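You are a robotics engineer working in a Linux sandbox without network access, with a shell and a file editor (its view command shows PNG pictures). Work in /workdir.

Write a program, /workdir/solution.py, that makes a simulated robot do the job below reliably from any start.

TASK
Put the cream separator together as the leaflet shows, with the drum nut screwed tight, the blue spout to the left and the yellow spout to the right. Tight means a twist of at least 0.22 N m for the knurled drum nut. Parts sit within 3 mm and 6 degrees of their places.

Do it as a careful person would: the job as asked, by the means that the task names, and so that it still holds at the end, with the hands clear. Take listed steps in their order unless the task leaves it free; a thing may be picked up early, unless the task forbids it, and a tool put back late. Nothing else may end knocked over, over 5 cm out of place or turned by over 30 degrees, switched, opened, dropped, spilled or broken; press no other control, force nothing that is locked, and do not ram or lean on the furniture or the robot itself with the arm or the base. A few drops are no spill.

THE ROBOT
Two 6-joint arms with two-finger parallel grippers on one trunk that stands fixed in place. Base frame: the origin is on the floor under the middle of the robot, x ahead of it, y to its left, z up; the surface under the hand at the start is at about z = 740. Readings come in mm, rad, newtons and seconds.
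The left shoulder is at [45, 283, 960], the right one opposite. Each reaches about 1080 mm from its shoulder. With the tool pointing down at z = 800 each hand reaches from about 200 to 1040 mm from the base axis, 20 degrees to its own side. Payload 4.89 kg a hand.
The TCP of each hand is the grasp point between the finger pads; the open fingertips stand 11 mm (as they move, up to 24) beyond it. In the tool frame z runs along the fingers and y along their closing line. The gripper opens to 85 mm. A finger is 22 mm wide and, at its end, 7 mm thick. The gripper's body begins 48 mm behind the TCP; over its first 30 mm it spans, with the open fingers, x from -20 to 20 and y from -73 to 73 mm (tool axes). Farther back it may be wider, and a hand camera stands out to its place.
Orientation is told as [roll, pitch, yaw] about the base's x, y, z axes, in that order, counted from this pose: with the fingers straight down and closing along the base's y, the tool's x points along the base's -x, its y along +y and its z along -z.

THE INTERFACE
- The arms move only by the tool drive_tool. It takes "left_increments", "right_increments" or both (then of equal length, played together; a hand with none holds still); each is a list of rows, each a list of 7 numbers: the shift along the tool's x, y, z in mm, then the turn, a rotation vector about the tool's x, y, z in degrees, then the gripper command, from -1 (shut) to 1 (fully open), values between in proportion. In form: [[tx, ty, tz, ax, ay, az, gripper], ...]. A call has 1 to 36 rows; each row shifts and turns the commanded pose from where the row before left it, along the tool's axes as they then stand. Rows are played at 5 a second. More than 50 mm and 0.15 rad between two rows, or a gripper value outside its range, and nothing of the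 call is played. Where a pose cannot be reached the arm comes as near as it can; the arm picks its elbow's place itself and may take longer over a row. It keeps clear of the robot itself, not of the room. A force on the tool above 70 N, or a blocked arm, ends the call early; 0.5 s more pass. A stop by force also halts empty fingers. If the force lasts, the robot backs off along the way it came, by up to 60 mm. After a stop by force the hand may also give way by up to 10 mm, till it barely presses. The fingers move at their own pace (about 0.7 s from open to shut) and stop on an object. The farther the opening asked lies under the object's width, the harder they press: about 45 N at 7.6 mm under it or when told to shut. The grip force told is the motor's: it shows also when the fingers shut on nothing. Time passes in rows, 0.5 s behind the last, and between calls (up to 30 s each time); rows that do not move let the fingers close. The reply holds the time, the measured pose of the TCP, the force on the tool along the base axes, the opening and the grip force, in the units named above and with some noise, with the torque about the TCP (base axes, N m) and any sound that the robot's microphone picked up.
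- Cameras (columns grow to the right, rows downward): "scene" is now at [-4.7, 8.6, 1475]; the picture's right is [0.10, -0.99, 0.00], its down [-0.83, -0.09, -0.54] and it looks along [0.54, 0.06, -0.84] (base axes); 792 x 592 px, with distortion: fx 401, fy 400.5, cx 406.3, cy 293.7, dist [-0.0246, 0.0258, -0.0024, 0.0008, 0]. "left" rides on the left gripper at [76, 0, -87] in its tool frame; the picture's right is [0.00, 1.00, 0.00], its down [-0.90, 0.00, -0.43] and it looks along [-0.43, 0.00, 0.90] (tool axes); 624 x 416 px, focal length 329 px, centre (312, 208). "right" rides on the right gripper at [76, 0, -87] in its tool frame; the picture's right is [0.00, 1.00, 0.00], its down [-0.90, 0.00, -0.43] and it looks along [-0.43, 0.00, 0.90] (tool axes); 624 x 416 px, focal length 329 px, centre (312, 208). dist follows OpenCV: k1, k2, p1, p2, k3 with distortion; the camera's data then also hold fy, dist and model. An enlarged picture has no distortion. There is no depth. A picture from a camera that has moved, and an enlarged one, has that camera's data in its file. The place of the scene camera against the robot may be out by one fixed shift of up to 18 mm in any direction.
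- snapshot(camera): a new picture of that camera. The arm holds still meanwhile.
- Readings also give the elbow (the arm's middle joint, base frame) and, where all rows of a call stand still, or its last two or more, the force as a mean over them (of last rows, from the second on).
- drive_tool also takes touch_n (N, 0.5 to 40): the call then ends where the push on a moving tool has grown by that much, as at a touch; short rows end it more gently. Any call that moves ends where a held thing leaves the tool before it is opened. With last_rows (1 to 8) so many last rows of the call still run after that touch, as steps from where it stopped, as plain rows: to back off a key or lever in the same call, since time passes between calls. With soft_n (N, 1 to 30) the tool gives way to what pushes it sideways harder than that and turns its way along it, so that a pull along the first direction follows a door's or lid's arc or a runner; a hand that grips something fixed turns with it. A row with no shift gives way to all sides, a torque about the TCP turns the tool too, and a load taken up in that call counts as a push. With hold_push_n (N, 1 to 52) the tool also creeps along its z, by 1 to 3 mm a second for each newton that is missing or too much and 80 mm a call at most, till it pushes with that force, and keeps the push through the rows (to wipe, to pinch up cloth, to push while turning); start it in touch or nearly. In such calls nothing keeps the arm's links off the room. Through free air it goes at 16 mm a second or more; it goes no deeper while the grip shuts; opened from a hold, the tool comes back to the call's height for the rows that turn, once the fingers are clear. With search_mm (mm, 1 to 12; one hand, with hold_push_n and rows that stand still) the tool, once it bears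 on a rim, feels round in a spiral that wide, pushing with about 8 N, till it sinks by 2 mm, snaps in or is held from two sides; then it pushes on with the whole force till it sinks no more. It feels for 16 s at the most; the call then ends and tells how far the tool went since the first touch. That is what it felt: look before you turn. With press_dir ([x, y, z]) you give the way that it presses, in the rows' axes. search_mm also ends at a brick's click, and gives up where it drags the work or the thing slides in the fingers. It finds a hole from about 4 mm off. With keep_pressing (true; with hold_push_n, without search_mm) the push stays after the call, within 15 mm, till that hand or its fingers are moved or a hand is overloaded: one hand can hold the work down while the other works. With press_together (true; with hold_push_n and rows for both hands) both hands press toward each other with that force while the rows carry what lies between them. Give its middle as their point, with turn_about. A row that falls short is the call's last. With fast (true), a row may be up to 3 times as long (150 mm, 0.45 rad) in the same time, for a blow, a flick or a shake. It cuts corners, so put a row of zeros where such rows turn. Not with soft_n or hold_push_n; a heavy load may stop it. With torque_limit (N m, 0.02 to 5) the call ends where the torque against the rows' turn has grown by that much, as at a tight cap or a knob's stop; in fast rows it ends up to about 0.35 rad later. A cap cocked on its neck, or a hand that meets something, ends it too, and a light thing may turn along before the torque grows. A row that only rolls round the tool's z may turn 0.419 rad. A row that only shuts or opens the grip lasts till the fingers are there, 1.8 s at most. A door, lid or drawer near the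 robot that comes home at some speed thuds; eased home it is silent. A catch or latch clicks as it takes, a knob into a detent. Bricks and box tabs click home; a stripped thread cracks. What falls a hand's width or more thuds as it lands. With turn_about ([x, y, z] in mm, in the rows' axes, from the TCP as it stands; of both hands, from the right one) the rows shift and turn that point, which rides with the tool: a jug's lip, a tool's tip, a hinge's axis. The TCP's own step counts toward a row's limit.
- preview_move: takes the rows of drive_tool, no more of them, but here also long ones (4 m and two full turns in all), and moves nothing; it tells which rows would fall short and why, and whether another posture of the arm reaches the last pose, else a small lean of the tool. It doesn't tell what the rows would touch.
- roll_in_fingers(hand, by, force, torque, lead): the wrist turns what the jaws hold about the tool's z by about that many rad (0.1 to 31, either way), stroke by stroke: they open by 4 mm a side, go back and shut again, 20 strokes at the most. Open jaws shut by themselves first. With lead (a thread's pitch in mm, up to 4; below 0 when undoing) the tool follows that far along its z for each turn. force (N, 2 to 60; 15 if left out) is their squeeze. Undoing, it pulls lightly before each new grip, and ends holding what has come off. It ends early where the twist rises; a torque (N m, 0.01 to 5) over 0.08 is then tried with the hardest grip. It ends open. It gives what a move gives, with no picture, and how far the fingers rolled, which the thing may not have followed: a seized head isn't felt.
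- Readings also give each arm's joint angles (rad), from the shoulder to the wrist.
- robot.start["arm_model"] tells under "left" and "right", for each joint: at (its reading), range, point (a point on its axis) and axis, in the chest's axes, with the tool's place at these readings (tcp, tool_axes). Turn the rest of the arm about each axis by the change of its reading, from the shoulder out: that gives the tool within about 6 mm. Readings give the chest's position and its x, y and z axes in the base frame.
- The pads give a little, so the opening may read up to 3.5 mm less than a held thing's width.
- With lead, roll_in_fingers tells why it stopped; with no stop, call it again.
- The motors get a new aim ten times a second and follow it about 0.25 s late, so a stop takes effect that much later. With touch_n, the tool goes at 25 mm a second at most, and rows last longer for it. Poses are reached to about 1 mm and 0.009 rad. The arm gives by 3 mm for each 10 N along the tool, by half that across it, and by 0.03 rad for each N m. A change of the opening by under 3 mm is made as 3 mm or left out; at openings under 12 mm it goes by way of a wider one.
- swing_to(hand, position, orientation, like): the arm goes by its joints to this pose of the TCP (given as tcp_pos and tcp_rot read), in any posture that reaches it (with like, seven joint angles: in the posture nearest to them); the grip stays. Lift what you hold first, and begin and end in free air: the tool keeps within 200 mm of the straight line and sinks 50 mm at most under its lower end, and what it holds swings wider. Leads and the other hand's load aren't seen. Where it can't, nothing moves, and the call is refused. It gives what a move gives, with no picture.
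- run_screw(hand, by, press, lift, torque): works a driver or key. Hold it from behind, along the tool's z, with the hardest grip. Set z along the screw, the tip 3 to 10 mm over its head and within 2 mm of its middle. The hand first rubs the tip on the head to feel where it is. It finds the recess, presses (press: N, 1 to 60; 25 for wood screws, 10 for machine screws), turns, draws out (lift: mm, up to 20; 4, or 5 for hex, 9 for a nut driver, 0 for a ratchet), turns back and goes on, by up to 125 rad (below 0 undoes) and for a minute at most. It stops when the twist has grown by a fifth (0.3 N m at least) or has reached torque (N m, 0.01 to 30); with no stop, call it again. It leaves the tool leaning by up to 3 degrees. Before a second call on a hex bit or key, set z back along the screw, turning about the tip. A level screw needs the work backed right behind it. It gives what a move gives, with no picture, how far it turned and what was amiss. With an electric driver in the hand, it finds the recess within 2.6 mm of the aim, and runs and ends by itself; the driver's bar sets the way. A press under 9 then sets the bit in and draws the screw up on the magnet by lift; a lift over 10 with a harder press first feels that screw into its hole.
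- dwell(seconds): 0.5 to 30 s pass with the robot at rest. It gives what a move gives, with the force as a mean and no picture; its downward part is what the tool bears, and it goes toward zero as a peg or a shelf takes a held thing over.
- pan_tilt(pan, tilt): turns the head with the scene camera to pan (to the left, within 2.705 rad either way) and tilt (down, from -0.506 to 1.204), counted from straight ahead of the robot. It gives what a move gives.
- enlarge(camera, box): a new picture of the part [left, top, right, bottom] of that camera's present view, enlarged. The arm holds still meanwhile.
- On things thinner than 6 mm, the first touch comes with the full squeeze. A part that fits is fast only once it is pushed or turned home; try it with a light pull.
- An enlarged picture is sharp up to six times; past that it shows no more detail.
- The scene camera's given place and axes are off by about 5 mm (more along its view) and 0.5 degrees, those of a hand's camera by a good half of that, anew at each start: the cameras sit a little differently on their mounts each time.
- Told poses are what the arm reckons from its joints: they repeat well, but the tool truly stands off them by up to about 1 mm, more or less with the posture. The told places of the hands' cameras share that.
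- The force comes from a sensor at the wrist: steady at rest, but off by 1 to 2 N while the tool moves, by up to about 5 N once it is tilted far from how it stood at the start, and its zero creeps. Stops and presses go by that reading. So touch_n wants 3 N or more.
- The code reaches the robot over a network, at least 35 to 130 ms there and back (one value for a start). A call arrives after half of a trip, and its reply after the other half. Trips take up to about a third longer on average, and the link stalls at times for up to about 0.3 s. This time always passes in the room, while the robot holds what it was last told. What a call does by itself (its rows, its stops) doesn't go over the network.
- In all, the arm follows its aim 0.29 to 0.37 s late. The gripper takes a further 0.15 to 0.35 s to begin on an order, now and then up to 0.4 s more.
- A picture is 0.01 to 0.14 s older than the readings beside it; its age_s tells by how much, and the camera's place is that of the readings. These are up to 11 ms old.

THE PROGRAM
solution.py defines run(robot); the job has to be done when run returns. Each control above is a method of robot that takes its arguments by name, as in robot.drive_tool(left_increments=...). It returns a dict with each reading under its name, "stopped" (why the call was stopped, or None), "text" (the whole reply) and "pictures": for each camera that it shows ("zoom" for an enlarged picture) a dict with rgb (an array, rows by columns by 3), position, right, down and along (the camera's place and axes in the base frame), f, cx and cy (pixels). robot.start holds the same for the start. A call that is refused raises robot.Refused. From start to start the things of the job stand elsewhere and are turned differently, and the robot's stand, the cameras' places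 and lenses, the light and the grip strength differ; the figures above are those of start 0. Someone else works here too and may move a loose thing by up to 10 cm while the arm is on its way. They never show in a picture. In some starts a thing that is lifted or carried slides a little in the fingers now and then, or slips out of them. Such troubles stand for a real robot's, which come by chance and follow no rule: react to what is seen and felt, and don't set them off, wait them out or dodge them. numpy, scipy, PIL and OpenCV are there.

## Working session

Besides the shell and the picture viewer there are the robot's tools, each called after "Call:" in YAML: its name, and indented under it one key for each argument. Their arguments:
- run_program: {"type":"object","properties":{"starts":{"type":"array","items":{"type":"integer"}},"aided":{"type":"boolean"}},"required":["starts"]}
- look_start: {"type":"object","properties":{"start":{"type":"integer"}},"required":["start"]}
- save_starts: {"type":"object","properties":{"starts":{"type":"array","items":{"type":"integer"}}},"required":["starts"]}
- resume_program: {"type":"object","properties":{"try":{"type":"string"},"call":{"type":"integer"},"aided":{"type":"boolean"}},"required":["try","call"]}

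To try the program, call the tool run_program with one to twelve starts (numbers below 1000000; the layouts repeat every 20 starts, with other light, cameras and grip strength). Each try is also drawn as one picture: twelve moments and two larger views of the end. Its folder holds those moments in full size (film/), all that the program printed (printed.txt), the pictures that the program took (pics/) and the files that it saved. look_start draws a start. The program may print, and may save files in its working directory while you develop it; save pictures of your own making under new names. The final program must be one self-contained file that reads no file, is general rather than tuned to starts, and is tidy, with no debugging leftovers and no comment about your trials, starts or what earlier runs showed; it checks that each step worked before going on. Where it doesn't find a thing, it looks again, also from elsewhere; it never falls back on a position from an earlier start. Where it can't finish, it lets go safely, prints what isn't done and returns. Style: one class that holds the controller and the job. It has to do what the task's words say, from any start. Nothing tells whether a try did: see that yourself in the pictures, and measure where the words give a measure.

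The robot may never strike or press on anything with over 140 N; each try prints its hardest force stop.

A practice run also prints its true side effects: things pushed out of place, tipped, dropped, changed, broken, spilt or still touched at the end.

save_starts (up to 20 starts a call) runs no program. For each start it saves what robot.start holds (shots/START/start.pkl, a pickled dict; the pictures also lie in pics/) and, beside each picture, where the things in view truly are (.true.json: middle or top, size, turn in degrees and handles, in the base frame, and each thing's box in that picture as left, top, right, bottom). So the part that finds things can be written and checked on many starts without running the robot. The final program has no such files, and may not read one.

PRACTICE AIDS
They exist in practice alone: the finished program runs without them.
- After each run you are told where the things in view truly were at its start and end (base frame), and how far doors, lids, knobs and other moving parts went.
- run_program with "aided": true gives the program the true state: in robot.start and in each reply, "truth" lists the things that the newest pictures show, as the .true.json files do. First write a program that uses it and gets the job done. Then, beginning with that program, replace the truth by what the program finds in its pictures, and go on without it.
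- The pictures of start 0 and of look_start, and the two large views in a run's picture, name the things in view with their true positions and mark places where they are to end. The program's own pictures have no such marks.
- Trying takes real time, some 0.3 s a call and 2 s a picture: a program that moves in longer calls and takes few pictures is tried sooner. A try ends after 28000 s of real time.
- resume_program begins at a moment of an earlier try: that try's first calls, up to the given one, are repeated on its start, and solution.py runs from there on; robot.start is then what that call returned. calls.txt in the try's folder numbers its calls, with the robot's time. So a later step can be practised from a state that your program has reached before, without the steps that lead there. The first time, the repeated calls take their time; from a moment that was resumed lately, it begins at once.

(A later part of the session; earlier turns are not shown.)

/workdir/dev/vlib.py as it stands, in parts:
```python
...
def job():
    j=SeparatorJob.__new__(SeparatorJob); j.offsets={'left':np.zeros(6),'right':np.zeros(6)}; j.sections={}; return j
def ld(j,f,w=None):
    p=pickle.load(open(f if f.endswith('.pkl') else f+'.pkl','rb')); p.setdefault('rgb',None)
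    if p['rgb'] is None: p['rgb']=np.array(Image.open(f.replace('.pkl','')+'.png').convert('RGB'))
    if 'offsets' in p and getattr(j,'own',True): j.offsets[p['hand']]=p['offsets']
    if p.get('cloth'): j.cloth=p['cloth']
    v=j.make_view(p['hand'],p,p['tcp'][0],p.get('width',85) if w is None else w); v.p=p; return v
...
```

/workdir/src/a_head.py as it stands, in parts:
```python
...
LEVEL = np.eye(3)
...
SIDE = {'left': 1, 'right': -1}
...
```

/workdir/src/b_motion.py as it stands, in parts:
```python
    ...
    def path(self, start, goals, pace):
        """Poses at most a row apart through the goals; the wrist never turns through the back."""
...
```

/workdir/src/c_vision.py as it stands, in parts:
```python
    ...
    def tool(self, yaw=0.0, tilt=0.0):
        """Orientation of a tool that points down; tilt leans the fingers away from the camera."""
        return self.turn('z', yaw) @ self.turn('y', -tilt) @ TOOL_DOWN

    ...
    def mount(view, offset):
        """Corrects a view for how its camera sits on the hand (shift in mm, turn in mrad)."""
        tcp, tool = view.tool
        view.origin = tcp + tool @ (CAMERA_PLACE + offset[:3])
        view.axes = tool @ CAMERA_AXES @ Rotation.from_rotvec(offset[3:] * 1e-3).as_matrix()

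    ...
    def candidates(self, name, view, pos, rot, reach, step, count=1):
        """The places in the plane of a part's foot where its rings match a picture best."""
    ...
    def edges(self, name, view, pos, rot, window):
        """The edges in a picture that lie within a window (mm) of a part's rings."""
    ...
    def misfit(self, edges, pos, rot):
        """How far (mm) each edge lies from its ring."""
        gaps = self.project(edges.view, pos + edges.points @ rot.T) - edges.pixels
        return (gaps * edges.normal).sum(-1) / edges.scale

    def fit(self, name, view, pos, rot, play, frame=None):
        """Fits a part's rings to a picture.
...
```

```bash
cd /workdir && cut -c1-210 runs/018_start0/printed.txt | head -150
```

```text
[28s c22]   calibrate [<views>, [468.1 102.5 740. ]] -> [[-1.1 -0.2 -0.  -1.4 -2.3  3.8], [470. 100. 740.], 0.09]  
[45s c31]   calibrate [<views>, [468.1 102.5 740. ]] -> [[-0.6 -1.9  3.5 -2.9 -2.2 -0.7], [470.6 100.3 740. ], 0.13]  
[45s c31]   find_motor  -> <views> <motor [470.3 100.1 740. ] h-90.0 l0.0 m1.26>| true-est [-0.3 -0.1  0. ] yaw-90.0 tilt0 cpu5.1
[45s c31]   take_stock  -> None bowl(597,505)1.23 blue(312,400)1.32 yell(299,-242)1.25 cham(585,264)1.28 base(295,-95)1.12 hood(444,-323)1.21 seal(273,176)1.38 floa(426,422)1.21 part(518,-473)0.71 disc(458,-136
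[45s c31]   face_motor  -> None <motor [470.3 100.1 740. ] h-90.0 l0.0 m1.26>| true-est [-0.3 -0.1  0. ] yaw-90.0 tilt0 
[45s c31] ===== base
[45s c32]   plan  -> [right, <way yaw0 t0 s0 out0>]  
[63s c34]   locate [right] -> <base [296.1 -92.1 739.5] h96.0 l0.0 m1.00> | true-est [-1.1  0.1  0. ] yaw-84.0 tilt0 v017_locate_base 
[68s c36]   feel free at [296.  -91.8 848.2] vs goal [-0.1  0.3  0.6] F[-0.1, 0.1, 0.3] w46.5
[68s c37]   gauge m0.94 d_in_tool [0.2 0.8 0.8] [ 0.  0. -0.] | true-est [-0.9 -0.7  0.8] yaw-84.0 tilt0 v018_gauge_base
[70s c38]   grip [right, 0] -> 23.50  
[76s c41]   gauge m0.94 d_in_tool [0.4 0.2 0.6] [0. 0. 0.] | true-est [-0.7 -0.2  1.4] yaw-90.0 tilt0 v019_gauge_base
[80s c43]   feel touch at [471.1  99.3 922.6] vs goal [ 0.6 -0.4  6.3] F[-0.2, 0.4, -2.3] w23.5
[82s c44]   grip [right, 42] -> 42.00  
[86s c47]   inspect [right, base, -5.79] -> <base [471.6  99.5 814. ] h-89.2 l0.3 m1.07> | true-est [-1.3 -0.7 -0.5] yaw-90.0 tilt0 v020_inspect_base 
[86s c47] ===== seal
[89s c49]   plan  -> [left, <way yaw30 t-45 s-1 out0>]  
[92s c51]   locate [left] -> <seal [272.8 175.8 755.9] h0.0 l0.0 m0.94> | true-est [0.2 0.2 0.1] yaw-95.0 tilt0 v021_locate_seal 
[96s c53]   feel free at [299.3 148.9 782. ] vs goal [ 0.5 -0.8  0.4] F[0.7, 1.9, -2.6] w16.8
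[96s c54]   gauge m0.93 d_in_tool [-0.1  0.6  0.4] [ 0.  0. -0.] | true-est [ 0.7 -0.2  0.4] yaw-95.0 tilt0 v022_gauge_seal
[98s c55]   grip [left, 0] -> 6.00  
[103s c58]   gauge m0.92 d_in_tool [-1.  -0.1 -2. ] [-2.1  1.8  0.5] | true-est [ 0.1  0.6 -0.6] yaw-113.0 tilt0 v023_gauge_seal
[111s c60]   feel touch at [487.9  68.3 851.1] vs goal [-0.2  0.4  9.8] F[0.6, 1.9, -0.9] w6.0
[112s c61]   grip [left, 13] -> 12.80  
[117s c64]   inspect [left, seal, 17.12] -> <seal [470.8 100.4 822.7] h0.0 l0.1 m0.69> | true-est [ 0.2 -0.4 -0.7] yaw-111.0 tilt0 v024_inspect_seal 
[117s c64] ===== disc
[120s c66]   plan  -> [right, <way yaw0 t0 s0 out0>]  
[122s c68]   locate [right] -> <disc [ 560.2 -359.1  739.7] h0.0 l0.0 m0.92> | true-est [-1.2  0.1 -0.2] yaw-50.0 tilt0 v025_locate_disc 
[126s c70]   feel free at [ 560.8 -359.2  784.6] vs goal [ 0.6 -0.1  0.7] F[-0.1, -0.1, 0.3] w48.0
[126s c71]   gauge m0.94 d_in_tool [0.2 0.3 0.6] [-0.  0. -0.] | true-est [-1.  -0.2  0.3] yaw-50.0 tilt0 v026_gauge_disc
[128s c72]   grip [right, 0] -> 30.50  
[134s c75]   gauge m0.85 d_in_tool [0.  0.4 1. ] [-0.  0. -0.] | true-est [-0.4 -0.3  0.8] yaw-49.0 tilt0 v027_gauge_disc
[141s c77]   feel touch at [472.4  99.1 885.6] vs goal [ 0.2 -0.   7.6] F[-0.5, -0.6, 1.9] w30.5
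[142s c78]   grip [right, 42] -> 42.00  
[146s c81]   inspect [right, disc, 0.17] -> <disc [472.4  99.2 826.2] h0.0 l0.5 m0.72> | true-est [-1.3 -0.2  0.3] yaw-44.0 tilt0 v028_inspect_disc 
[146s c81] ===== disc
[146s c82]   plan  -> [right, <way yaw0 t0 s0 out0>]  
[150s c84]   locate [right] -> <disc [ 612.5 -256.3  739.8] h0.0 l0.0 m0.92> | true-est [-0.5  0.3 -0.3] yaw150.0 tilt0 v029_locate_disc 
[154s c86]   feel free at [ 612.7 -256.4  784.2] vs goal [ 0.2 -0.1  0.2] F[0.2, 0.1, -0.1] w48.0
[154s c87]   gauge m0.95 d_in_tool [0.4 0.4 0.8] [ 0.  0. -0.] | true-est [-0.1 -0.1  0.5] yaw150.0 tilt0 v030_gauge_disc
[155s c88]   grip [right, 0] -> 30.80  
[161s c91]   gauge m0.86 d_in_tool [0.2 0.4 1. ] [-0.  0.  0.] | true-est [-0.5 -0.3  0.5] yaw150.0 tilt0 v031_gauge_disc
[168s c93]   feel touch at [472.4  99.3 885.3] vs goal [0.4 0.1 7.3] F[-1.4, 1.0, 1.1] w30.8
[170s c94]   grip [right, 42] -> 41.50  
[174s c97]   inspect [right, disc, -0.17] -> <disc [472.4  99.2 834.6] h0.0 l0.5 m0.67> | true-est [-1.3 -0.3 -0.1] yaw151.0 tilt0 v032_inspect_disc 
[174s c97] ===== disc
[174s c98]   plan  -> [right, <way yaw15 t0 s0 out0>]  
[177s c100]   locate [right] -> <disc [ 472.6 -224.7  739.7] h0.0 l0.0 m0.94> | true-est [-0.6 -0.3 -0.2] yaw-77.0 tilt0 v033_locate_disc 
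[181s c102]   feel free at [ 472.3 -224.4  783.6] vs goal [-0.3  0.3 -0.2] F[0.1, 0.2, 0.3] w48.0
[181s c103]   gauge m0.95 d_in_tool [0.2 0.6 0.8] [-0. -0.  0.] | true-est [-0.3 -0.9  0.6] yaw-77.0 tilt0 v034_gauge_disc
[183s c104]   grip [right, 0] -> 30.80  
[189s c107]   gauge m0.86 d_in_tool [0.1 0.3 1. ] [ 0. -0.  0.] | true-est [-0.3 -0.5  0.7] yaw-92.0 tilt0 v035_gauge_disc
[196s c109]   feel touch at [471.7  99.3 886.8] vs goal [0.3 0.2 6.4] F[0.3, 0.1, 1.2] w30.8
[197s c110]   grip [right, 42] -> 42.00  
[201s c113]   inspect [right, disc, 0.11] -> <disc [471.8  99.4 842.8] h0.0 l0.5 m0.66> | true-est [-0.7 -0.4 -0.3] yaw-92.0 tilt0 v036_inspect_disc 
[201s c113] ===== disc
[201s c114]   plan  -> [right, <way yaw0 t0 s0 out0>]  
[204s c116]   locate [right] -> <disc [ 608.6 -106.5  739.8] h0.0 l0.0 m0.90> | true-est [-0.6 -0.5 -0.3] yaw73.0 tilt0 v037_locate_disc 
[208s c118]   feel free at [ 608.6 -106.8  783.9] vs goal [-0.  -0.3 -0. ] F[0.0, 0.3, 0.4] w48.5
[208s c119]   gauge m0.93 d_in_tool [0.3 0.4 0.7] [ 0. -0.  0.] | true-est [-0.4 -0.9  0.4] yaw73.0 tilt0 v038_gauge_disc
[210s c120]   grip [right, 0] -> 30.00  
[216s c123]   gauge m0.80 d_in_tool [0.  0.5 1.1] [-0.  0. -0.] | true-est [-1.  -0.5  1.2] yaw73.0 tilt0 v039_gauge_disc
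[223s c125]   feel touch at [471.9  99.2 894.9] vs goal [ 0.3 -0.1  6.2] F[-0.1, 0.2, 0.4] w30.0
[224s c126]   grip [right, 42] -> 42.00  
[228s c129]   inspect [right, disc, -0.29] -> <disc [472.5  99.4 850.8] h0.0 l0.5 m0.66> | true-est [-1.4 -0.4 -0.3] yaw73.0 tilt0 v040_inspect_disc 
[228s c129] ===== disc
[228s c130]   plan  -> [right, <way yaw0 t0 s0 out0>]  
[231s c132]   locate [right] -> <disc [ 457.3 -132.9  739.7] h0.0 l0.0 m0.94> | true-est [-1.3 -0.1 -0.2] yaw-81.0 tilt0 v041_locate_disc 
[235s c134]   feel free at [ 457.5 -132.3  783.8] vs goal [ 0.2  0.6 -0.1] F[-0.2, 0.1, 0.2] w48.5
[235s c135]   gauge m0.94 d_in_tool [0.1 0.5 0.6] [ 0. -0. -0.] | true-est [-1.2 -0.5  0.4] yaw-81.0 tilt0 v042_gauge_disc
[236s c136]   grip [right, 0] -> 30.50  
[242s c139]   gauge m0.86 d_in_tool [-0.   0.3  0.9] [0. 0. 0.] | true-est [-1.1 -0.8  0.6] yaw-80.0 tilt0 v043_gauge_disc
[248s c141]   feel touch at [471.4  99.7 902.7] vs goal [-0.3  0.6  6.2] F[-0.1, -0.2, 1.0] w30.5
[250s c142]   grip [right, 42] -> 42.50  
[254s c145]   inspect [right, disc, -0.29] -> <disc [471.4  99.5 858.7] h0.0 l0.3 m0.66> | true-est [-1.4 -0.5 -0.2] yaw-80.0 tilt0 v044_inspect_disc 
[254s c145] ===== disc
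[254s c146]   plan  -> [right, <way yaw-30 t0 s0 out0>]  
[256s c148]   locate [right] -> <disc [612.3  94.  739.8] h0.0 l0.0 m0.89> | true-est [-1.3  0.  -0.3] yaw35.0 tilt0 v045_locate_disc 
[260s c150]   feel free at [612.5  94.2 783.6] vs goal [ 0.2  0.2 -0.3] F[-0.2, -0.3, 0.4] w48.5
[260s c151]   gauge m0.94 d_in_tool [0.2 0.4 0.4] [ 0. -0. -0.] | true-est [-1.3 -0.5  0.1] yaw35.0 tilt0 v046_gauge_disc
[262s c152]   grip [right, 0] -> 30.80  
[267s c155]   gauge m0.84 d_in_tool [-0.   0.4  1.1] [ 0. -0.  0.] | true-est [-1.2 -0.8  1. ] yaw51.0 tilt1 v047_gauge_disc
[273s c157]   feel touch at [471.8  99.1 910.3] vs goal [ 0.3 -0.1  5.9] F[-1.0, -0.4, 1.1] w30.8
[274s c158]   grip [right, 42] -> 41.50  
[278s c161]   inspect [right, disc, -14.78] -> <disc [471.9  99.1 866.3] h0.0 l0.4 m0.64> | true-est [-0.8 -0.1  0.2] yaw51.0 tilt0 v048_inspect_disc 
[278s c161] ===== parting disc
[278s c162]   plan  -> [right, <way yaw0 t0 s0 out0>]  
[282s c164]   locate [right] -> <parting disc [ 516.6 -473.7  739.7] h0.0 l0.0 m0.94> | true-est [-0.6  0.7  0.3] yaw-49.0 tilt0 v049_locate_parting-disc 
[287s c166]   feel free at [ 517.2 -473.6  786.8] vs goal [0.6 0.1 1. ] F[0.1, -0.1, -0.1] w48.5
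[287s c167]   gauge m0.94 d_in_tool [0.2 0.4 0.7] [0. 0. 0.] | true-est [-0.4  0.2  1. ] yaw-49.0 tilt0 v050_gauge_parting-disc
[289s c168]   grip [right, 0] -> 30.50  
[296s c171]   gauge m0.90 d_in_tool [ 0.1  0.4 -0.1] [ 0. -0. -0.] | true-est [-0.1  0.2  0.9] yaw-49.0 tilt0 v051_gauge_parting-disc
[302s c173]   feel touch at [472.4  99.2 920.9] vs goal [0.1 0.  5.8] F[-0.3, 0.2, 0.8] w30.5
[303s c174]   grip [right, 42] -> 42.50  
[307s c177]   inspect [right, parting disc, -0.11] -> <parting disc [472.   99.4 874.5] h0.0 l0.5 m0.60> | true-est [-0.9 -0.5  0.5] yaw-49.0 tilt0 v052_inspect_parting-disc 
[307s c177] ===== hood
[307s c178]   plan  -> [right, <way yaw0 t0 s0 out0>]  
[310s c180]   locate [right] -> <hood [ 444.2 -322.6  739.8] h0.0 l0.0 m0.89> | true-est [-1.2  0.6  0.2] yaw-89.0 tilt0 v053_locate_hood 
[314s c182]   feel free at [ 444.3 -322.8  845.7] vs goal [ 0.1 -0.2  0.1] F[-0.4, -0.2, 0.7] w52.5
[314s c183]   gauge m1.07 d_in_tool [0.1 0.4 0.9] [-0. -0. -0.] | true-est [-1.1  0.3  1.1] yaw-89.0 tilt0 v054_gauge_hood
[316s c184]   grip [right, 0] -> 34.00  
[323s c187]   gauge m1.12 d_in_tool [-0.   0.2  0.9] [ 0.  0. -0.] | true-est [-0.6 -0.7  0.4] yaw-89.0 tilt0 v055_gauge_hood
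[330s c189]   feel touch at [471.4  99.8 933.9] vs goal [-0.3  0.8  6.1] F[-0.7, -0.2, 0.7] w34.0
[332s c190]   grip [right, 46] -> 46.00  
[335s c193]   inspect [right, hood, -0.11] -> <hood [471.9  99.6 827.5] h0.0 l0.2 m1.08> | true-est [-0.8  0.3  0.5] yaw-89.0 tilt0 v056_inspect_hood 
[335s c193] ===== nut
[335s c194]   plan  -> [right, <way yaw-15 t0 s0 out0>]  
[337s c196]   locate [right] -> <nut [332.   57.1 739.9] h0.0 l0.0 m0.97>  v057_locate_nut 
[341s c198]   feel free at [332.2  57.  764.6] vs goal [ 0.2 -0.1 -0.3] F[-0.1, -0.3, 0.3] w54.0
[341s c199]   gauge m0.91 d_in_tool [0.3 0.4 0.8] [ 0. -0. -0.]  v058_gauge_nut
[343s c200]   grip [right, 0] -> 38.00  
[348s c203]   gauge m0.78 d_in_tool [0.3 0.4 0.9] [-0.  0. -0.]  v059_gauge_nut
[352s c205]   feel touch at [471.7  99.4 950.7] vs goal [-0.3  0.5 12.1] F[-0.7, -0.2, 0.5] w38.0
[395s c206]    roll 9.006 5 [470.8  99.8 948.3]
[440s c207]    roll 9.006 5 [470.6 100.2 946.2]
[456s c208]    STOP the twist at the wrist rose to the torque asked for
[456s c208]    roll 0.75 2 [471.5 100.3 946.3]
[458s c209]   grip [right, 54] -> 54.00  
[461s c212]   inspect [right, nut, 22.57] -> <nut [470.8  99.9 919.2] h0.0 l0.4 m0.77>  v060_inspect_nut 
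[461s c212] ===== blue spout
[464s c214]   plan  -> [left, <way yaw15 t0 s-1 out0>]  
[466s c216]   locate [left] -> <blue spout [312.  399.3 739.9] h92.4 l0.0 m1.05> | true-est [-0.8  0.7  0.1] yaw93.0 tilt0 v061_locate_blue-spout 
[472s c218]   feel free at [328.  338.8 803.4] vs goal [-0.2 -0.1  0.1] F[-0.4, 0.0, -0.5] w17.2
[472s c219]   gauge m1.02 d_in_tool [0.5 0.6 1.1] [-0. -0.  0.] | true-est [-0.2  0.2  1.2] yaw93.0 tilt0 v062_gauge_blue-spout
[474s c220]   grip [left, 0] -> 4.00  
[479s c223]   gauge m1.02 d_in_tool [-0.3 -2.2  3.3] [ 1.9 -0.1  0.1] | true-est [ 0.2 -0.1  0.8] yaw90.0 tilt2 v063_gauge_blue-spout
[487s c225]   feel touch at [484.6  37.9 901.5] vs goal [ 0.8 -1.1  5.7] F[0.0, 0.4, 0.2] w4.0
[488s c226]   grip [left, 14] -> 14.00  
[492s c229]   inspect [left, blue spout, 0] -> <blue spout [471.1  98.8 838.3] h90.1 l0.2 m0.90> | true-est [ 0.   0.1 -0.3] yaw90.0 tilt0 v064_inspect_blue-spout 
[492s c229] ===== yellow spout
[495s c231]   plan  -> [right, <way yaw0 t0 s1 out0>]  
[497s c233]   locate [right] -> <yellow spout [ 298.2 -241.4  740. ] h-86.9 l0.0 m1.09> | true-est [-0.8 -0.6 -0. ] yaw-87.0 tilt0 v065_locate_yellow-spout 
[502s c235]   feel free at [ 298.6 -179.   783.8] vs goal [ 0.4 -0.1  0.4] F[-0.9, -0.1, -0.1] w16.8
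[502s c236]   gauge m1.02 d_in_tool [0.1 0.3 1. ] [ 0. -0. -0.] | true-est [-0.7 -0.9  1. ] yaw-87.0 tilt0 v066_gauge_yellow-spout
[504s c237]   grip [right, 0] -> 3.50  
[510s c240]   gauge m1.01 d_in_tool [-0.7  1.3  1.4] [ 0.  -0.1 -0.4] | true-est [-0.2 -0.5  0.5] yaw-89.0 tilt0 v067_gauge_yellow-spout
[516s c242]   feel touch at [475.2 160.  928.1] vs goal [0.6 0.  6. ] F[-0.4, -0.6, 0.9] w3.5
[517s c243]   grip [right, 14] -> 14.00  
[521s c246]   inspect [right, yellow spout, 0] -> <yellow spout [472.3  97.9 884.3] h-90.0 l0.3 m1.10> | true-est [-1.2 -0.  -0.4] yaw-90.0 tilt0 v068_inspect_yellow-spout 
[521s c246] ===== chamber
[524s c248]   plan  -> [left, <way yaw0 t0 s0 out0>]  
[527s c250]   locate [left] -> <chamber [584.5 265.9 739.8] h0.0 l0.0 m0.82> | true-est [-0.5  0.1  0.2] yaw-5.0 tilt0 v069_locate_chamber 
[531s c252]   feel free at [584.8 266.2 801.7] vs goal [0.3 0.3 0.3] F[-0.4, -0.1, -0.7] w74.5
[531s c253]   gauge m0.84 d_in_tool [0.9 0.4 0.4] [0. 0. 0.] | true-est [ 0.4 -0.3  0.6] yaw-5.0 tilt0 v070_gauge_chamber
[534s c254]   grip [left, 0] -> 57.50  
[539s c257]   gauge m0.89 d_in_tool [0.5 0.3 0.9] [ 0.1 -0.3 -0. ] | true-est [ 0.1 -0.4  0.4] yaw-5.0 tilt0 v071_gauge_chamber
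[544s c259]   feel touch at [473.8  97.5 972.1] vs goal [ 0.3 -0.1  6.3] F[-1.2, 1.1, 0.3] w57.5
[545s c260]   grip [left, 70] -> 70.50  
[548s c263]   inspect [left, chamber, 0.17] -> <chamber [472.9  97.6 910.2] h0.0 l0.6 m0.97> | true-est [-0.6  0.3 -0.2] yaw-5.0 tilt0 v072_inspect_chamber 
[548s c263] ===== float
```

View /workdir/runs/018_start0/film.png

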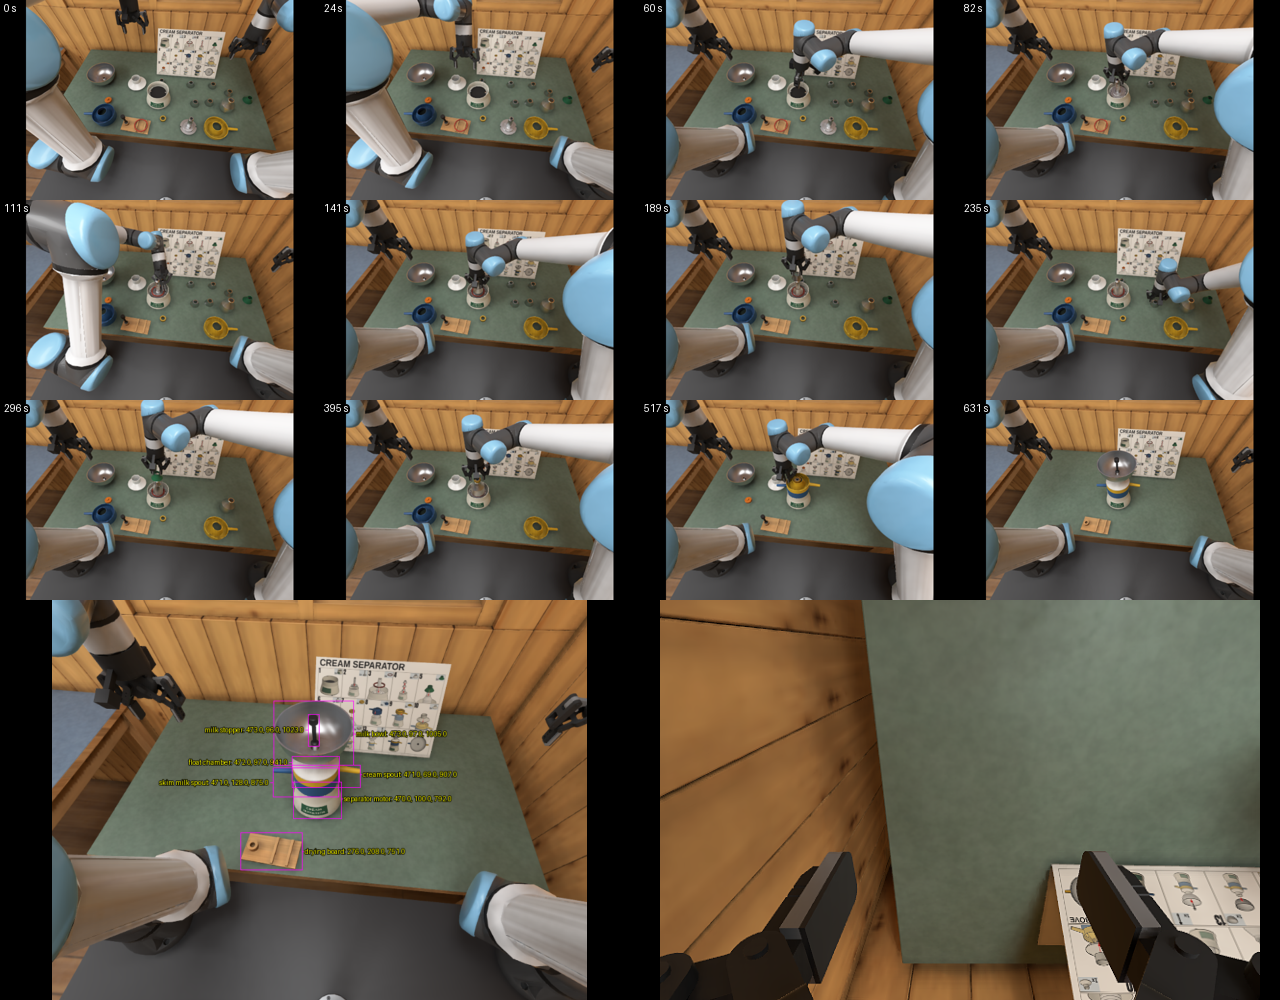

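```bash
cd /workdir && cat > dev/t20.py <<'EOF'
import sys; sys.path.insert(0,'dev')
from vlib import *
import re
run=sys.argv[1]
j=job()
files=sorted(glob.glob(f'runs/{run}/v*.pkl'))
log=open(f'runs/{run}/printed.txt').read()
loc={m[3]:(m[0],np.array(list(map(float,m[1].split())))) for m in re.findall(r'locate \[\w+\] -> <([a-z ]+) \[([^\]]+)\](.*?)(v\d+)_locate',log)}
for hand in SIDE:
    groups=[]
    cal=[ld(j,f) for f in files if 'find_motor' in f]
    cal=[v for v in cal if v.hand==hand][-4:]
    any_=[ld(j,f) for f in files if 'locate' in f]; off=[v for v in any_ if v.hand==hand][0].p['offsets']
    m=any_[0].p['stack'][0]['pos']
    for v in cal: j.mount(v,off)
    m=j.candidates('motor',cal[0],m,LEVEL,10,0.5)[0][1]
    groups.append(('motor',m,cal))
    for i,f in enumerate(files):
        tag=f.split('/')[-1][:4]
        if tag in loc and 'gauge' in files[i+1]:
            a,b=ld(j,f),ld(j,files[i+1])
            if a.hand==hand and loc[tag][0] not in('seal','stopper'): groups.append((loc[tag][0],np.r_[loc[tag][1][:2],740],[a,b]))
    E=[[j.edges(n,v,j.fit(n,v,p,LEVEL,(2,2,2,0,0,0)).pos,LEVEL,0.8) for v in vs] for n,p,vs in groups]
    def res(s,wt=1,parts=False):
        out=[]
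        for k,((n,p,vs),es) in enumerate(zip(groups,E)):
            for e in es:
                j.mount(e.view,s[:6]); out.append(j.misfit(e,np.r_[s[6+2*k:8+2*k],740],LEVEL)*e.weight*(1 if k==0 else wt))
        return out if parts else np.concatenate(out+[s[:6]*.1])
    s0=np.r_[off,np.concatenate([p[:2] for _,p,_ in groups])]
    s=least_squares(res,s0,loss='soft_l1',f_scale=.2).x
    print(hand,'was',off,'joint',s[:6],'motor',s[6:8])
    for name,o in(('was',off),('joint',s[:6])):
        d=[]
        for n,p,vs in groups:
            ps=[]
            for v in vs:
                j.mount(v,o); ps.append(j.fit(n,v,p,LEVEL,(2,2,2,0,0,0)).pos)
            if n=='motor': print('  ',name,'motor views',np.array(ps)-np.mean(ps,0)*[1,1,0]-[0,0,740])
            else: d.append(np.r_[(ps[1]-ps[0])@vs[1].tool[1],ps[1][2]-740,ps[0][2]-740])
        print('  ',name,'near-far in tool',np.mean(d,0),np.std(d,0))
EOF
ls runs/018_start0/*.pkl | head -24; python3 dev/t20.py 018_start0; python3 dev/t20.py 018_start7
```

```text
runs/018_start0/state_c0031.pkl
runs/018_start0/state_c0047.pkl
runs/018_start0/state_c0064.pkl
runs/018_start0/state_c0081.pkl
runs/018_start0/state_c0097.pkl
runs/018_start0/state_c0113.pkl
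runs/018_start0/state_c0129.pkl
runs/018_start0/state_c0145.pkl
runs/018_start0/state_c0161.pkl
runs/018_start0/state_c0177.pkl
runs/018_start0/state_c0193.pkl
runs/018_start0/state_c0212.pkl
runs/018_start0/state_c0229.pkl
runs/018_start0/state_c0246.pkl
runs/018_start0/state_c0263.pkl
runs/018_start0/state_c0279.pkl
runs/018_start0/state_c0295.pkl
runs/018_start0/v001_survey_.pkl
runs/018_start0/v002_survey_.pkl
runs/018_start0/v003_survey_.pkl
runs/018_start0/v004_survey_.pkl
runs/018_start0/v005_survey_.pkl
runs/018_start0/v006_survey_.pkl
runs/018_start0/v007_survey_.pkl
left was [-1.06 -0.19 -0.04 -1.45 -2.28  3.82] joint [-2.22 -0.98 -0.87  4.69  1.19  1.7 ] motor [469.95 100.04]
   was motor views [[-0.05 -0.09 -0.1 ]
 [ 0.1  -0.15 -0.02]
 [-0.01  0.38  0.88]
 [-0.04 -0.14  0.13]]
   was near-far in tool [ 0.53  0.43  0.87 -0.82  0.05] [0.23 0.12 0.3  0.25 0.22]
   joint motor views [[-0.01 -0.16 -0.06]
 [ 0.09 -0.13 -0.04]
 [-0.14  0.49  0.78]
 [ 0.06 -0.2   0.2 ]]
   joint near-far in tool [-0.32  0.15  0.98 -0.5   0.48] [0.13 0.08 0.06 0.11 0.1 ]
right was [-0.64 -1.94  3.5  -2.95 -2.22 -0.68] joint [-1.43 -3.1   2.39  2.27  2.95 -1.83] motor [470.55 100.35]
   was motor views [[ 0.05 -0.    0.01]
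 [ 0.07 -0.45 -0.19]
 [-0.13  0.36  0.74]
 [ 0.    0.08  0.1 ]]
   was near-far in tool [ 0.25  0.44  0.61 -1.   -0.39] [0.09 0.14 0.22 0.17 0.22]
   joint motor views [[ 0.16  0.13  0.43]
 [-0.17 -0.48  0.3 ]
 [-0.17  0.52  0.89]
 [ 0.17 -0.18  0.51]]
   joint near-far in tool [-0.26  0.03  0.58 -0.29  0.29] [0.11 0.13 0.25 0.13 0.25]
left was [-0.33  1.63  2.89  0.24 -5.37  7.94] joint [-1.32  0.7   1.92  6.02 -1.25  6.08] motor [454.61  76.36]
   was motor views [[-0.   -0.07  0.05]
 [ 0.13 -0.29 -0.14]
 [-0.1   0.45  1.02]
 [-0.02 -0.09  0.09]]
   was near-far in tool [ 0.6   0.49  0.51 -0.83 -0.32] [0.16 0.15 0.23 0.33 0.33]
   joint motor views [[ 0.07 -0.03  0.27]
 [-0.02 -0.31  0.15]
 [-0.18  0.59  1.06]
 [ 0.13 -0.25  0.3 ]]
   joint near-far in tool [-0.22  0.11  0.59 -0.34  0.26] [0.23 0.11 0.11 0.22 0.13]
right was [ 0.84  0.04 -0.7  -0.49 -2.91  0.77] joint [ 0.38 -0.4  -1.09  2.08 -0.95 -0.31] motor [454.54  76.58]
   was motor views [[-0.04  0.1   0.07]
 [ 0.06 -0.31  0.12]
 [ 0.08  0.25  0.75]
 [-0.11 -0.04  0.02]]
   was near-far in tool [ 0.02  0.12  0.62 -0.5   0.12] [0.2  0.18 0.28 0.17 0.39]
   joint motor views [[-0.03  0.09  0.13]
 [ 0.03 -0.31  0.19]
 [ 0.05  0.31  0.73]
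 [-0.05 -0.09  0.09]]
   joint near-far in tool [-0.22 -0.    0.6  -0.29  0.31] [0.23 0.18 0.3  0.23 0.46]
```

```bash
cd /workdir && for s in 2 7; do grep -E "calibrate|motor|gauge|Trouble|NOTSEATED|heard|STOP" runs/018_start$s/printed.txt | cut -c1-170 | head -60; done
```

```text
[28s c22]   calibrate [<views>, [556.6  93.1 740. ]] -> [[ 1.   1.5  1.1 -4.9 -9.  -4.7], [556.9  89.7 740. ], 0.16]  
[45s c31]   calibrate [<views>, [556.6  93.1 740. ]] -> [[ 0.1 -0.6  0.4  2.5 -1.5  9. ], [557.3  90.3 740. ], 0.10]  
[45s c31]   find_motor  -> <views> <motor [557.1  90.  740. ] h177.0 l0.0 m1.25>| true-est [-0.1 -0.   0. ] yaw177.0 tilt0 cpu5.3
[81s c40]   measure_motor [270.00] -> None <motor [558.3  90.9 740. ] h-90.8 l0.0 m1.25>| true-est [-0.3  0.1  0. ] yaw-91.0 tilt0 
[81s c40]   face_motor  -> None <motor [558.3  90.9 740. ] h-90.8 l0.0 m1.25>| true-est [-0.3  0.1  0. ] yaw-91.0 tilt0 
[89s c46]   gauge m0.97 d_in_tool [0.3 0.5 0.8] [-0. -0.  0.] | true-est [-0.4 -1.   0.7] yaw-91.0 tilt0 v021_gauge_base
[96s c50]   gauge m0.94 d_in_tool [0.4 0.8 0.8] [ 0. -0. -0.] | true-est [-0.6 -1.   0.8] yaw-91.0 tilt0 v022_gauge_base
[114s c66]   gauge m0.95 d_in_tool [0.1 0.4 0.6] [-0.  0.  0.] | true-est [-0.5 -1.5  0.8] yaw-92.0 tilt0 v025_gauge_seal
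[122s c70]   gauge m0.95 d_in_tool [ 0.5 -0.1  0.2] [-0.   1.9 -0.2] | true-est [ 0.   0.6 -0.5] yaw-106.0 tilt0 v026_gauge_seal
[143s c82]   gauge m1.03 d_in_tool [-0.1  0.5  0.6] [ 0. -0.  0.] | true-est [-1.3 -0.7  0.3] yaw-84.0 tilt0 v029_gauge_disc
[150s c86]   gauge m1.05 d_in_tool [-0.2  0.6  0.8] [-0.  0.  0.] | true-est [-0.8 -0.2  0.4] yaw-84.0 tilt0 v030_gauge_disc
[170s c98]   gauge m1.01 d_in_tool [0.5 0.7 0.7] [ 0. -0. -0.] | true-est [-0.1 -0.4  0.4] yaw-91.0 tilt0 v033_gauge_disc
[178s c102]   gauge m1.04 d_in_tool [0.4 0.6 0.9] [-0. -0.  0.] | true-est [-0.6 -1.   1. ] yaw-91.0 tilt0 v034_gauge_disc
[198s c114]   gauge m1.03 d_in_tool [0.  0.5 0.8] [-0. -0.  0.] | true-est [-0.2 -0.5  0.5] yaw-78.0 tilt0 v037_gauge_disc
[206s c118]   gauge m1.04 d_in_tool [-0.1  0.6  1. ] [-0. -0. -0.] | true-est [-0.6 -0.2  0.3] yaw-78.0 tilt0 v038_gauge_disc
[225s c130]   gauge m0.96 d_in_tool [0.5 0.2 0.9] [ 0.  0. -0.] | true-est [-0.8 -0.1  0.5] yaw-89.0 tilt0 v041_gauge_disc
[232s c134]   gauge m0.99 d_in_tool [0.3 0.7 1.2] [-0.  0. -0.] | true-est [-0.8 -0.2  0.7] yaw-89.0 tilt0 v042_gauge_disc
[250s c146]   gauge m1.04 d_in_tool [0.1 0.5 0.7] [ 0. -0.  0.] | true-est [-1.2 -0.9  0.3] yaw-83.0 tilt0 v045_gauge_disc
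[258s c150]   gauge m1.04 d_in_tool [0.2 0.6 0.8] [ 0.  0. -0.] | true-est [-1.1 -0.2  1. ] yaw-82.0 tilt0 v046_gauge_disc
[276s c162]   gauge m1.00 d_in_tool [0.1 0.5 0.6] [ 0. -0.  0.] | true-est [-0.9 -0.7  0.3] yaw-90.0 tilt0 v049_gauge_disc
[283s c166]   gauge m1.03 d_in_tool [0.1 0.6 0.9] [0. 0. 0.] | true-est [-0.3 -0.9  0.8] yaw-90.0 tilt0 v050_gauge_disc
[302s c178]   gauge m0.96 d_in_tool [0.2 0.5 0.8] [ 0.  0. -0.] | true-est [-0.5 -0.3  0.9] yaw-100.0 tilt0 v053_gauge_parting-disc
[310s c182]   gauge m0.91 d_in_tool [0.1 0.6 1. ] [0. 0. 0.] | true-est [-0.8 -1.   0.4] yaw-100.0 tilt0 v054_gauge_parting-disc
[329s c194]   gauge m1.18 d_in_tool [0.1 0.6 0.9] [ 0.  0. -0.] | true-est [-0.5 -0.1  1. ] yaw-78.0 tilt0 v057_gauge_hood
[338s c198]   gauge m1.19 d_in_tool [0.  0.6 1. ] [-0.  0. -0.] | true-est [-0.7 -0.4  0.1] yaw-78.0 tilt0 v058_gauge_hood
[356s c210]   gauge m1.00 d_in_tool [-0.1  0.5  0.6] [-0.  0.  0.]  v061_gauge_nut
[363s c214]   gauge m0.95 d_in_tool [-0.1  0.7  0.6] [-0.  0.  0.]  v062_gauge_nut
[468s c219]    STOP the twist at the wrist rose to the torque asked for
[483s c230]   gauge m0.96 d_in_tool [0.4 0.9 1. ] [ 0. -0.  0.] | true-est [-0.5  0.1  1.9] yaw94.0 tilt0 v065_gauge_blue-spout
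[491s c234]   gauge m0.94 d_in_tool [-0.3 -2.2  3.6] [ 2.3 -0.1  0.1] | true-est [-0.4  0.3  1. ] yaw90.0 tilt2 v066_gauge_blue-spout
[514s c247]   gauge m1.00 d_in_tool [0.  0.7 1.3] [-0.  0.  0.] | true-est [-0.4 -0.8  0.9] yaw-88.0 tilt0 v069_gauge_yellow-spout
[522s c251]   gauge m0.95 d_in_tool [-0.3  1.4  2. ] [ 0.   0.  -0.2] | true-est [-0.  -1.4  1.2] yaw-90.0 tilt1 v070_gauge_yellow-spout
[544s c264]   gauge m0.81 d_in_tool [0.5 0.5 0.8] [-0. -0. -0.] | true-est [-0.4 -0.4  0.9] yaw-107.0 tilt0 v073_gauge_chamber
[552s c268]   gauge m0.81 d_in_tool [0.3 0.4 2. ] [-0.   1.9  0. ] | true-est [-0.5 -0.2  2. ] yaw-106.0 tilt0 v074_gauge_chamber
[568s c280]   gauge m0.65 d_in_tool [0.4 0.5 0.6] [ 0. -0. -0.] | true-est [ 0.2 -0.2  0.6] yaw-44.0 tilt0 v077_gauge_float
[575s c284]   gauge m0.84 d_in_tool [0.3 0.5 0.9] [-0.  0.  0.] | true-est [ 0.  -0.2  0.7] yaw-44.0 tilt0 v078_gauge_float
[595s c296]   gauge m0.88 d_in_tool [1.5 0.8 0.4] [ 0. -0. -0.] | true-est [ 0.7 -0.7  0.4] yaw9.0 tilt0 v081_gauge_bowl
[603s c300]   gauge m0.79 d_in_tool [0.  0.4 1.9] [ 0.3 -0.6 -0. ] | true-est [0.4 0.  2. ] yaw9.0 tilt0 v082_gauge_bowl
[620s c312]   gauge m1.10 d_in_tool [-0.6  0.2  1.9] [-0. -0. -0.]  v085_gauge_stopper
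[628s c316]   gauge m1.04 d_in_tool [-0.5  0.8  1.6] [-0. -0. -0.]  v086_gauge_stopper
[29s c22]   calibrate [<views>, [455.2  76.  740. ]] -> [[-0.3  1.6  2.9  0.2 -5.4  7.9], [454.7  76.3 740. ], 0.10]  
[46s c31]   calibrate [<views>, [455.2  76.  740. ]] -> [[ 0.8  0.  -0.7 -0.5 -2.9  0.8], [454.6  76.5 740. ], 0.12]  
[46s c31]   find_motor  -> <views> <motor [454.6  76.4 740. ] h-100.5 l0.0 m1.29>| true-est [ 0.4 -0.4  0. ] yaw-100.0 tilt0 cpu5.1
[77s c40]   measure_motor [-90.00] -> None <motor [455.7  76.4 740. ] h-90.0 l0.0 m1.29>| true-est [ 0.3 -0.4  0. ] yaw-90.0 tilt0 
[77s c40]   face_motor  -> None <motor [455.7  76.4 740. ] h-90.0 l0.0 m1.29>| true-est [ 0.3 -0.4  0. ] yaw-90.0 tilt0 
[85s c46]   gauge m1.04 d_in_tool [0.  0.  0.7] [0. 0. 0.] | true-est [ 0.2 -0.2 -0.4] yaw-97.0 tilt0 v021_gauge_base
[93s c50]   gauge m0.85 d_in_tool [-0.1  0.   1.5] [-0. -0. -0.] | true-est [ 0.6 -0.7  1.4] yaw-90.0 tilt1 v022_gauge_base
[111s c62]   gauge m0.93 d_in_tool [-0.4  0.1  0.6] [-0.  0. -0.] | true-est [0.8 0.  0.7] yaw-94.0 tilt0 v025_gauge_seal
[118s c66]   gauge m0.94 d_in_tool [-0.1 -0.5 -0.5] [-1.2  2.2 -0. ] | true-est [-0.4  1.5 -0.2] yaw-79.0 tilt0 v026_gauge_seal
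[140s c78]   gauge m0.90 d_in_tool [0.1 0.2 0.5] [ 0.  0. -0.] | true-est [ 0.4 -0.3  0.2] yaw-172.0 tilt0 v029_gauge_disc
[148s c82]   gauge m0.92 d_in_tool [-0.1  0.   0.8] [0. 0. 0.] | true-est [0.1 0.  0.6] yaw-172.0 tilt0 v030_gauge_disc
[168s c94]   gauge m0.90 d_in_tool [-0.1  0.3  0.5] [-0.  0.  0.] | true-est [-0.4 -0.1 -0.1] yaw-86.0 tilt0 v033_gauge_disc
[176s c98]   gauge m0.90 d_in_tool [-0.1 -0.   0.6] [-0.  0. -0.] | true-est [-0.4 -0.5  0.2] yaw-86.0 tilt0 v034_gauge_disc
[195s c110]   gauge m0.91 d_in_tool [0.1 0.1 0.4] [ 0.  0. -0.] | true-est [-0.1  0.3 -0. ] yaw73.0 tilt0 v037_gauge_disc
[203s c114]   gauge m0.91 d_in_tool [0.  0.  0.5] [-0. -0.  0.] | true-est [-0.3 -0.4  0.9] yaw73.0 tilt0 v038_gauge_disc
[222s c126]   gauge m0.93 d_in_tool [ 0.1 -0.2  0.3] [ 0. -0. -0.] | true-est [ 0.3  0.5 -0.3] yaw150.0 tilt0 v041_gauge_disc
[229s c130]   gauge m0.89 d_in_tool [-0.  -0.   0.5] [ 0. -0.  0.] | true-est [0.6 0.5 0.8] yaw164.0 tilt0 v042_gauge_disc
[248s c142]   gauge m0.88 d_in_tool [0.1 0.2 0.6] [-0. -0.  0.] | true-est [ 0.  -0.5  0.2] yaw-87.0 tilt0 v045_gauge_disc
[255s c146]   gauge m0.89 d_in_tool [ 0.1 -0.1  0.9] [ 0. -0.  0.] | true-est [-0.3 -0.1  0.4] yaw-87.0 tilt0 v046_gauge_disc
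[273s c158]   gauge m0.86 d_in_tool [ 0.2 -0.   0.5] [-0.  0. -0.] | true-est [-0.2  0.   0.2] yaw-152.0 tilt0 v049_gauge_disc
[280s c162]   gauge m0.90 d_in_tool [1.1 0.1 0.7] [0. 0. 0.] | true-est [-0.4 -0.4  0.2] yaw-152.0 tilt0 v050_gauge_disc
[300s c174]   gauge m0.95 d_in_tool [-0.3  0.   0.7] [-0.  0. -0.] | true-est [-0.5 -0.6  0.6] yaw43.0 tilt0 v053_gauge_parting-disc
[309s c178]   gauge m0.84 d_in_tool [-0.2 -0.   0.8] [-0. -0. -0.] | true-est [-0.  -0.6  1. ] yaw43.0 tilt0 v054_gauge_parting-disc
[327s c190]   gauge m1.14 d_in_tool [0.4 0.2 0.5] [0. 0. 0.] | true-est [0.1 0.1 0.4] yaw-98.0 tilt0 v057_gauge_hood
[334s c194]   gauge m1.12 d_in_tool [0.5 0.  0.4] [0. 0. 0.] | true-est [ 0.2 -0.3  1.1] yaw-98.0 tilt0 v058_gauge_hood
[354s c206]   gauge m0.89 d_in_tool [-0.1 -0.1  0.6] [ 0.  0. -0.]  v061_gauge_nut
[361s c210]   gauge m0.82 d_in_tool [-0.1  0.   0.7] [-0. -0.  0.]  v062_gauge_nut
[489s c215]    STOP the twist at the wrist rose to the torque asked for
[505s c226]   gauge m1.06 d_in_tool [0.4 0.7 0.8] [-0.  0.  0.] | true-est [-0.5  0.2  1.3] yaw92.0 tilt0 v065_gauge_blue-spout
[513s c230]   gauge m0.81 d_in_tool [-2.8 -1.3  5.4] [ 1.9 -2.1  0.3] | true-est [-0.8 -1.5 -1.3] yaw90.0 tilt4 v066_gauge_blue-spout
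[537s c243]   gauge m0.99 d_in_tool [0.1 0.5 1. ] [0. 0. 0.] | true-est [ 0.6 -0.4  0.2] yaw-89.0 tilt0 v069_gauge_yellow-spout
[545s c247]   gauge m1.04 d_in_tool [0.3 1.1 2. ] [-0.6 -0.3  0.3] | true-est [-0.1 -0.8  1. ] yaw-90.0 tilt1 v070_gauge_yellow-spout
[567s c260]   gauge m0.84 d_in_tool [0.6 0.5 0.5] [0. 0. 0.] | true-est [ 0.6 -0.5  1. ] yaw-67.0 tilt0 v073_gauge_chamber
[575s c264]   gauge m0.83 d_in_tool [0.3 0.4 1. ] [ 0. -0. -0.] | true-est [-0.1  0.2  0.6] yaw-67.0 tilt0 v074_gauge_chamber
[592s c276]   gauge m0.86 d_in_tool [0.7 0.3 0.5] [-0.  0. -0.] | true-est [-0.1 -0.9  0.6] yaw20.0 tilt0 v077_gauge_float
[599s c280]   gauge m0.92 d_in_tool [0.6 0.5 0.7] [-0. -0. -0.] | true-est [ 0.2 -0.5  0.6] yaw20.0 tilt0 v078_gauge_float
[619s c292]   gauge m0.97 d_in_tool [0.8 0.4 0.5] [0. 0. 0.] | true-est [ 0.8 -0.2  0.4] yaw-35.0 tilt0 v081_gauge_bowl
[628s c296]   gauge m0.94 d_in_tool [0.8 0.5 0.8] [ 0.  0. -0.] | true-est [ 1.1 -0.1  0.6] yaw-35.0 tilt0 v082_gauge_bowl
[645s c308]   gauge m1.11 d_in_tool [-0.1  0.5  1.6] [-0.  0. -0.]  v085_gauge_stopper
[653s c312]   gauge m1.08 d_in_tool [-0.3  0.3  2. ] [-0. -0. -0.]  v086_gauge_stopper
```

```bash
cd /workdir && ls runs/018_start0 | grep -v "^v0\|^state"; ls runs/018_start0/film | head -20; tail -5 runs/018_start0/calls.txt | cut -c1-200; du -sh runs; df -h . | tail -1
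```

```text
calls.txt
film
film.png
pics
printed.txt
solution.py
00_0s.png
01_24s.png
02_60s.png
03_82s.png
04_111s.png
05_141s.png
06_189s.png
07_235s.png
08_296s.png
09_395s.png
10_517s.png
11_631s.png
308 624.2 s drive_tool
309 626.0 s drive_tool
310 627.8 s drive_tool
311 627.9 s enlarge
312 630.6 s drive_tool
797M	runs
/dev/vda        252G  2.3G   79G   3% /
```

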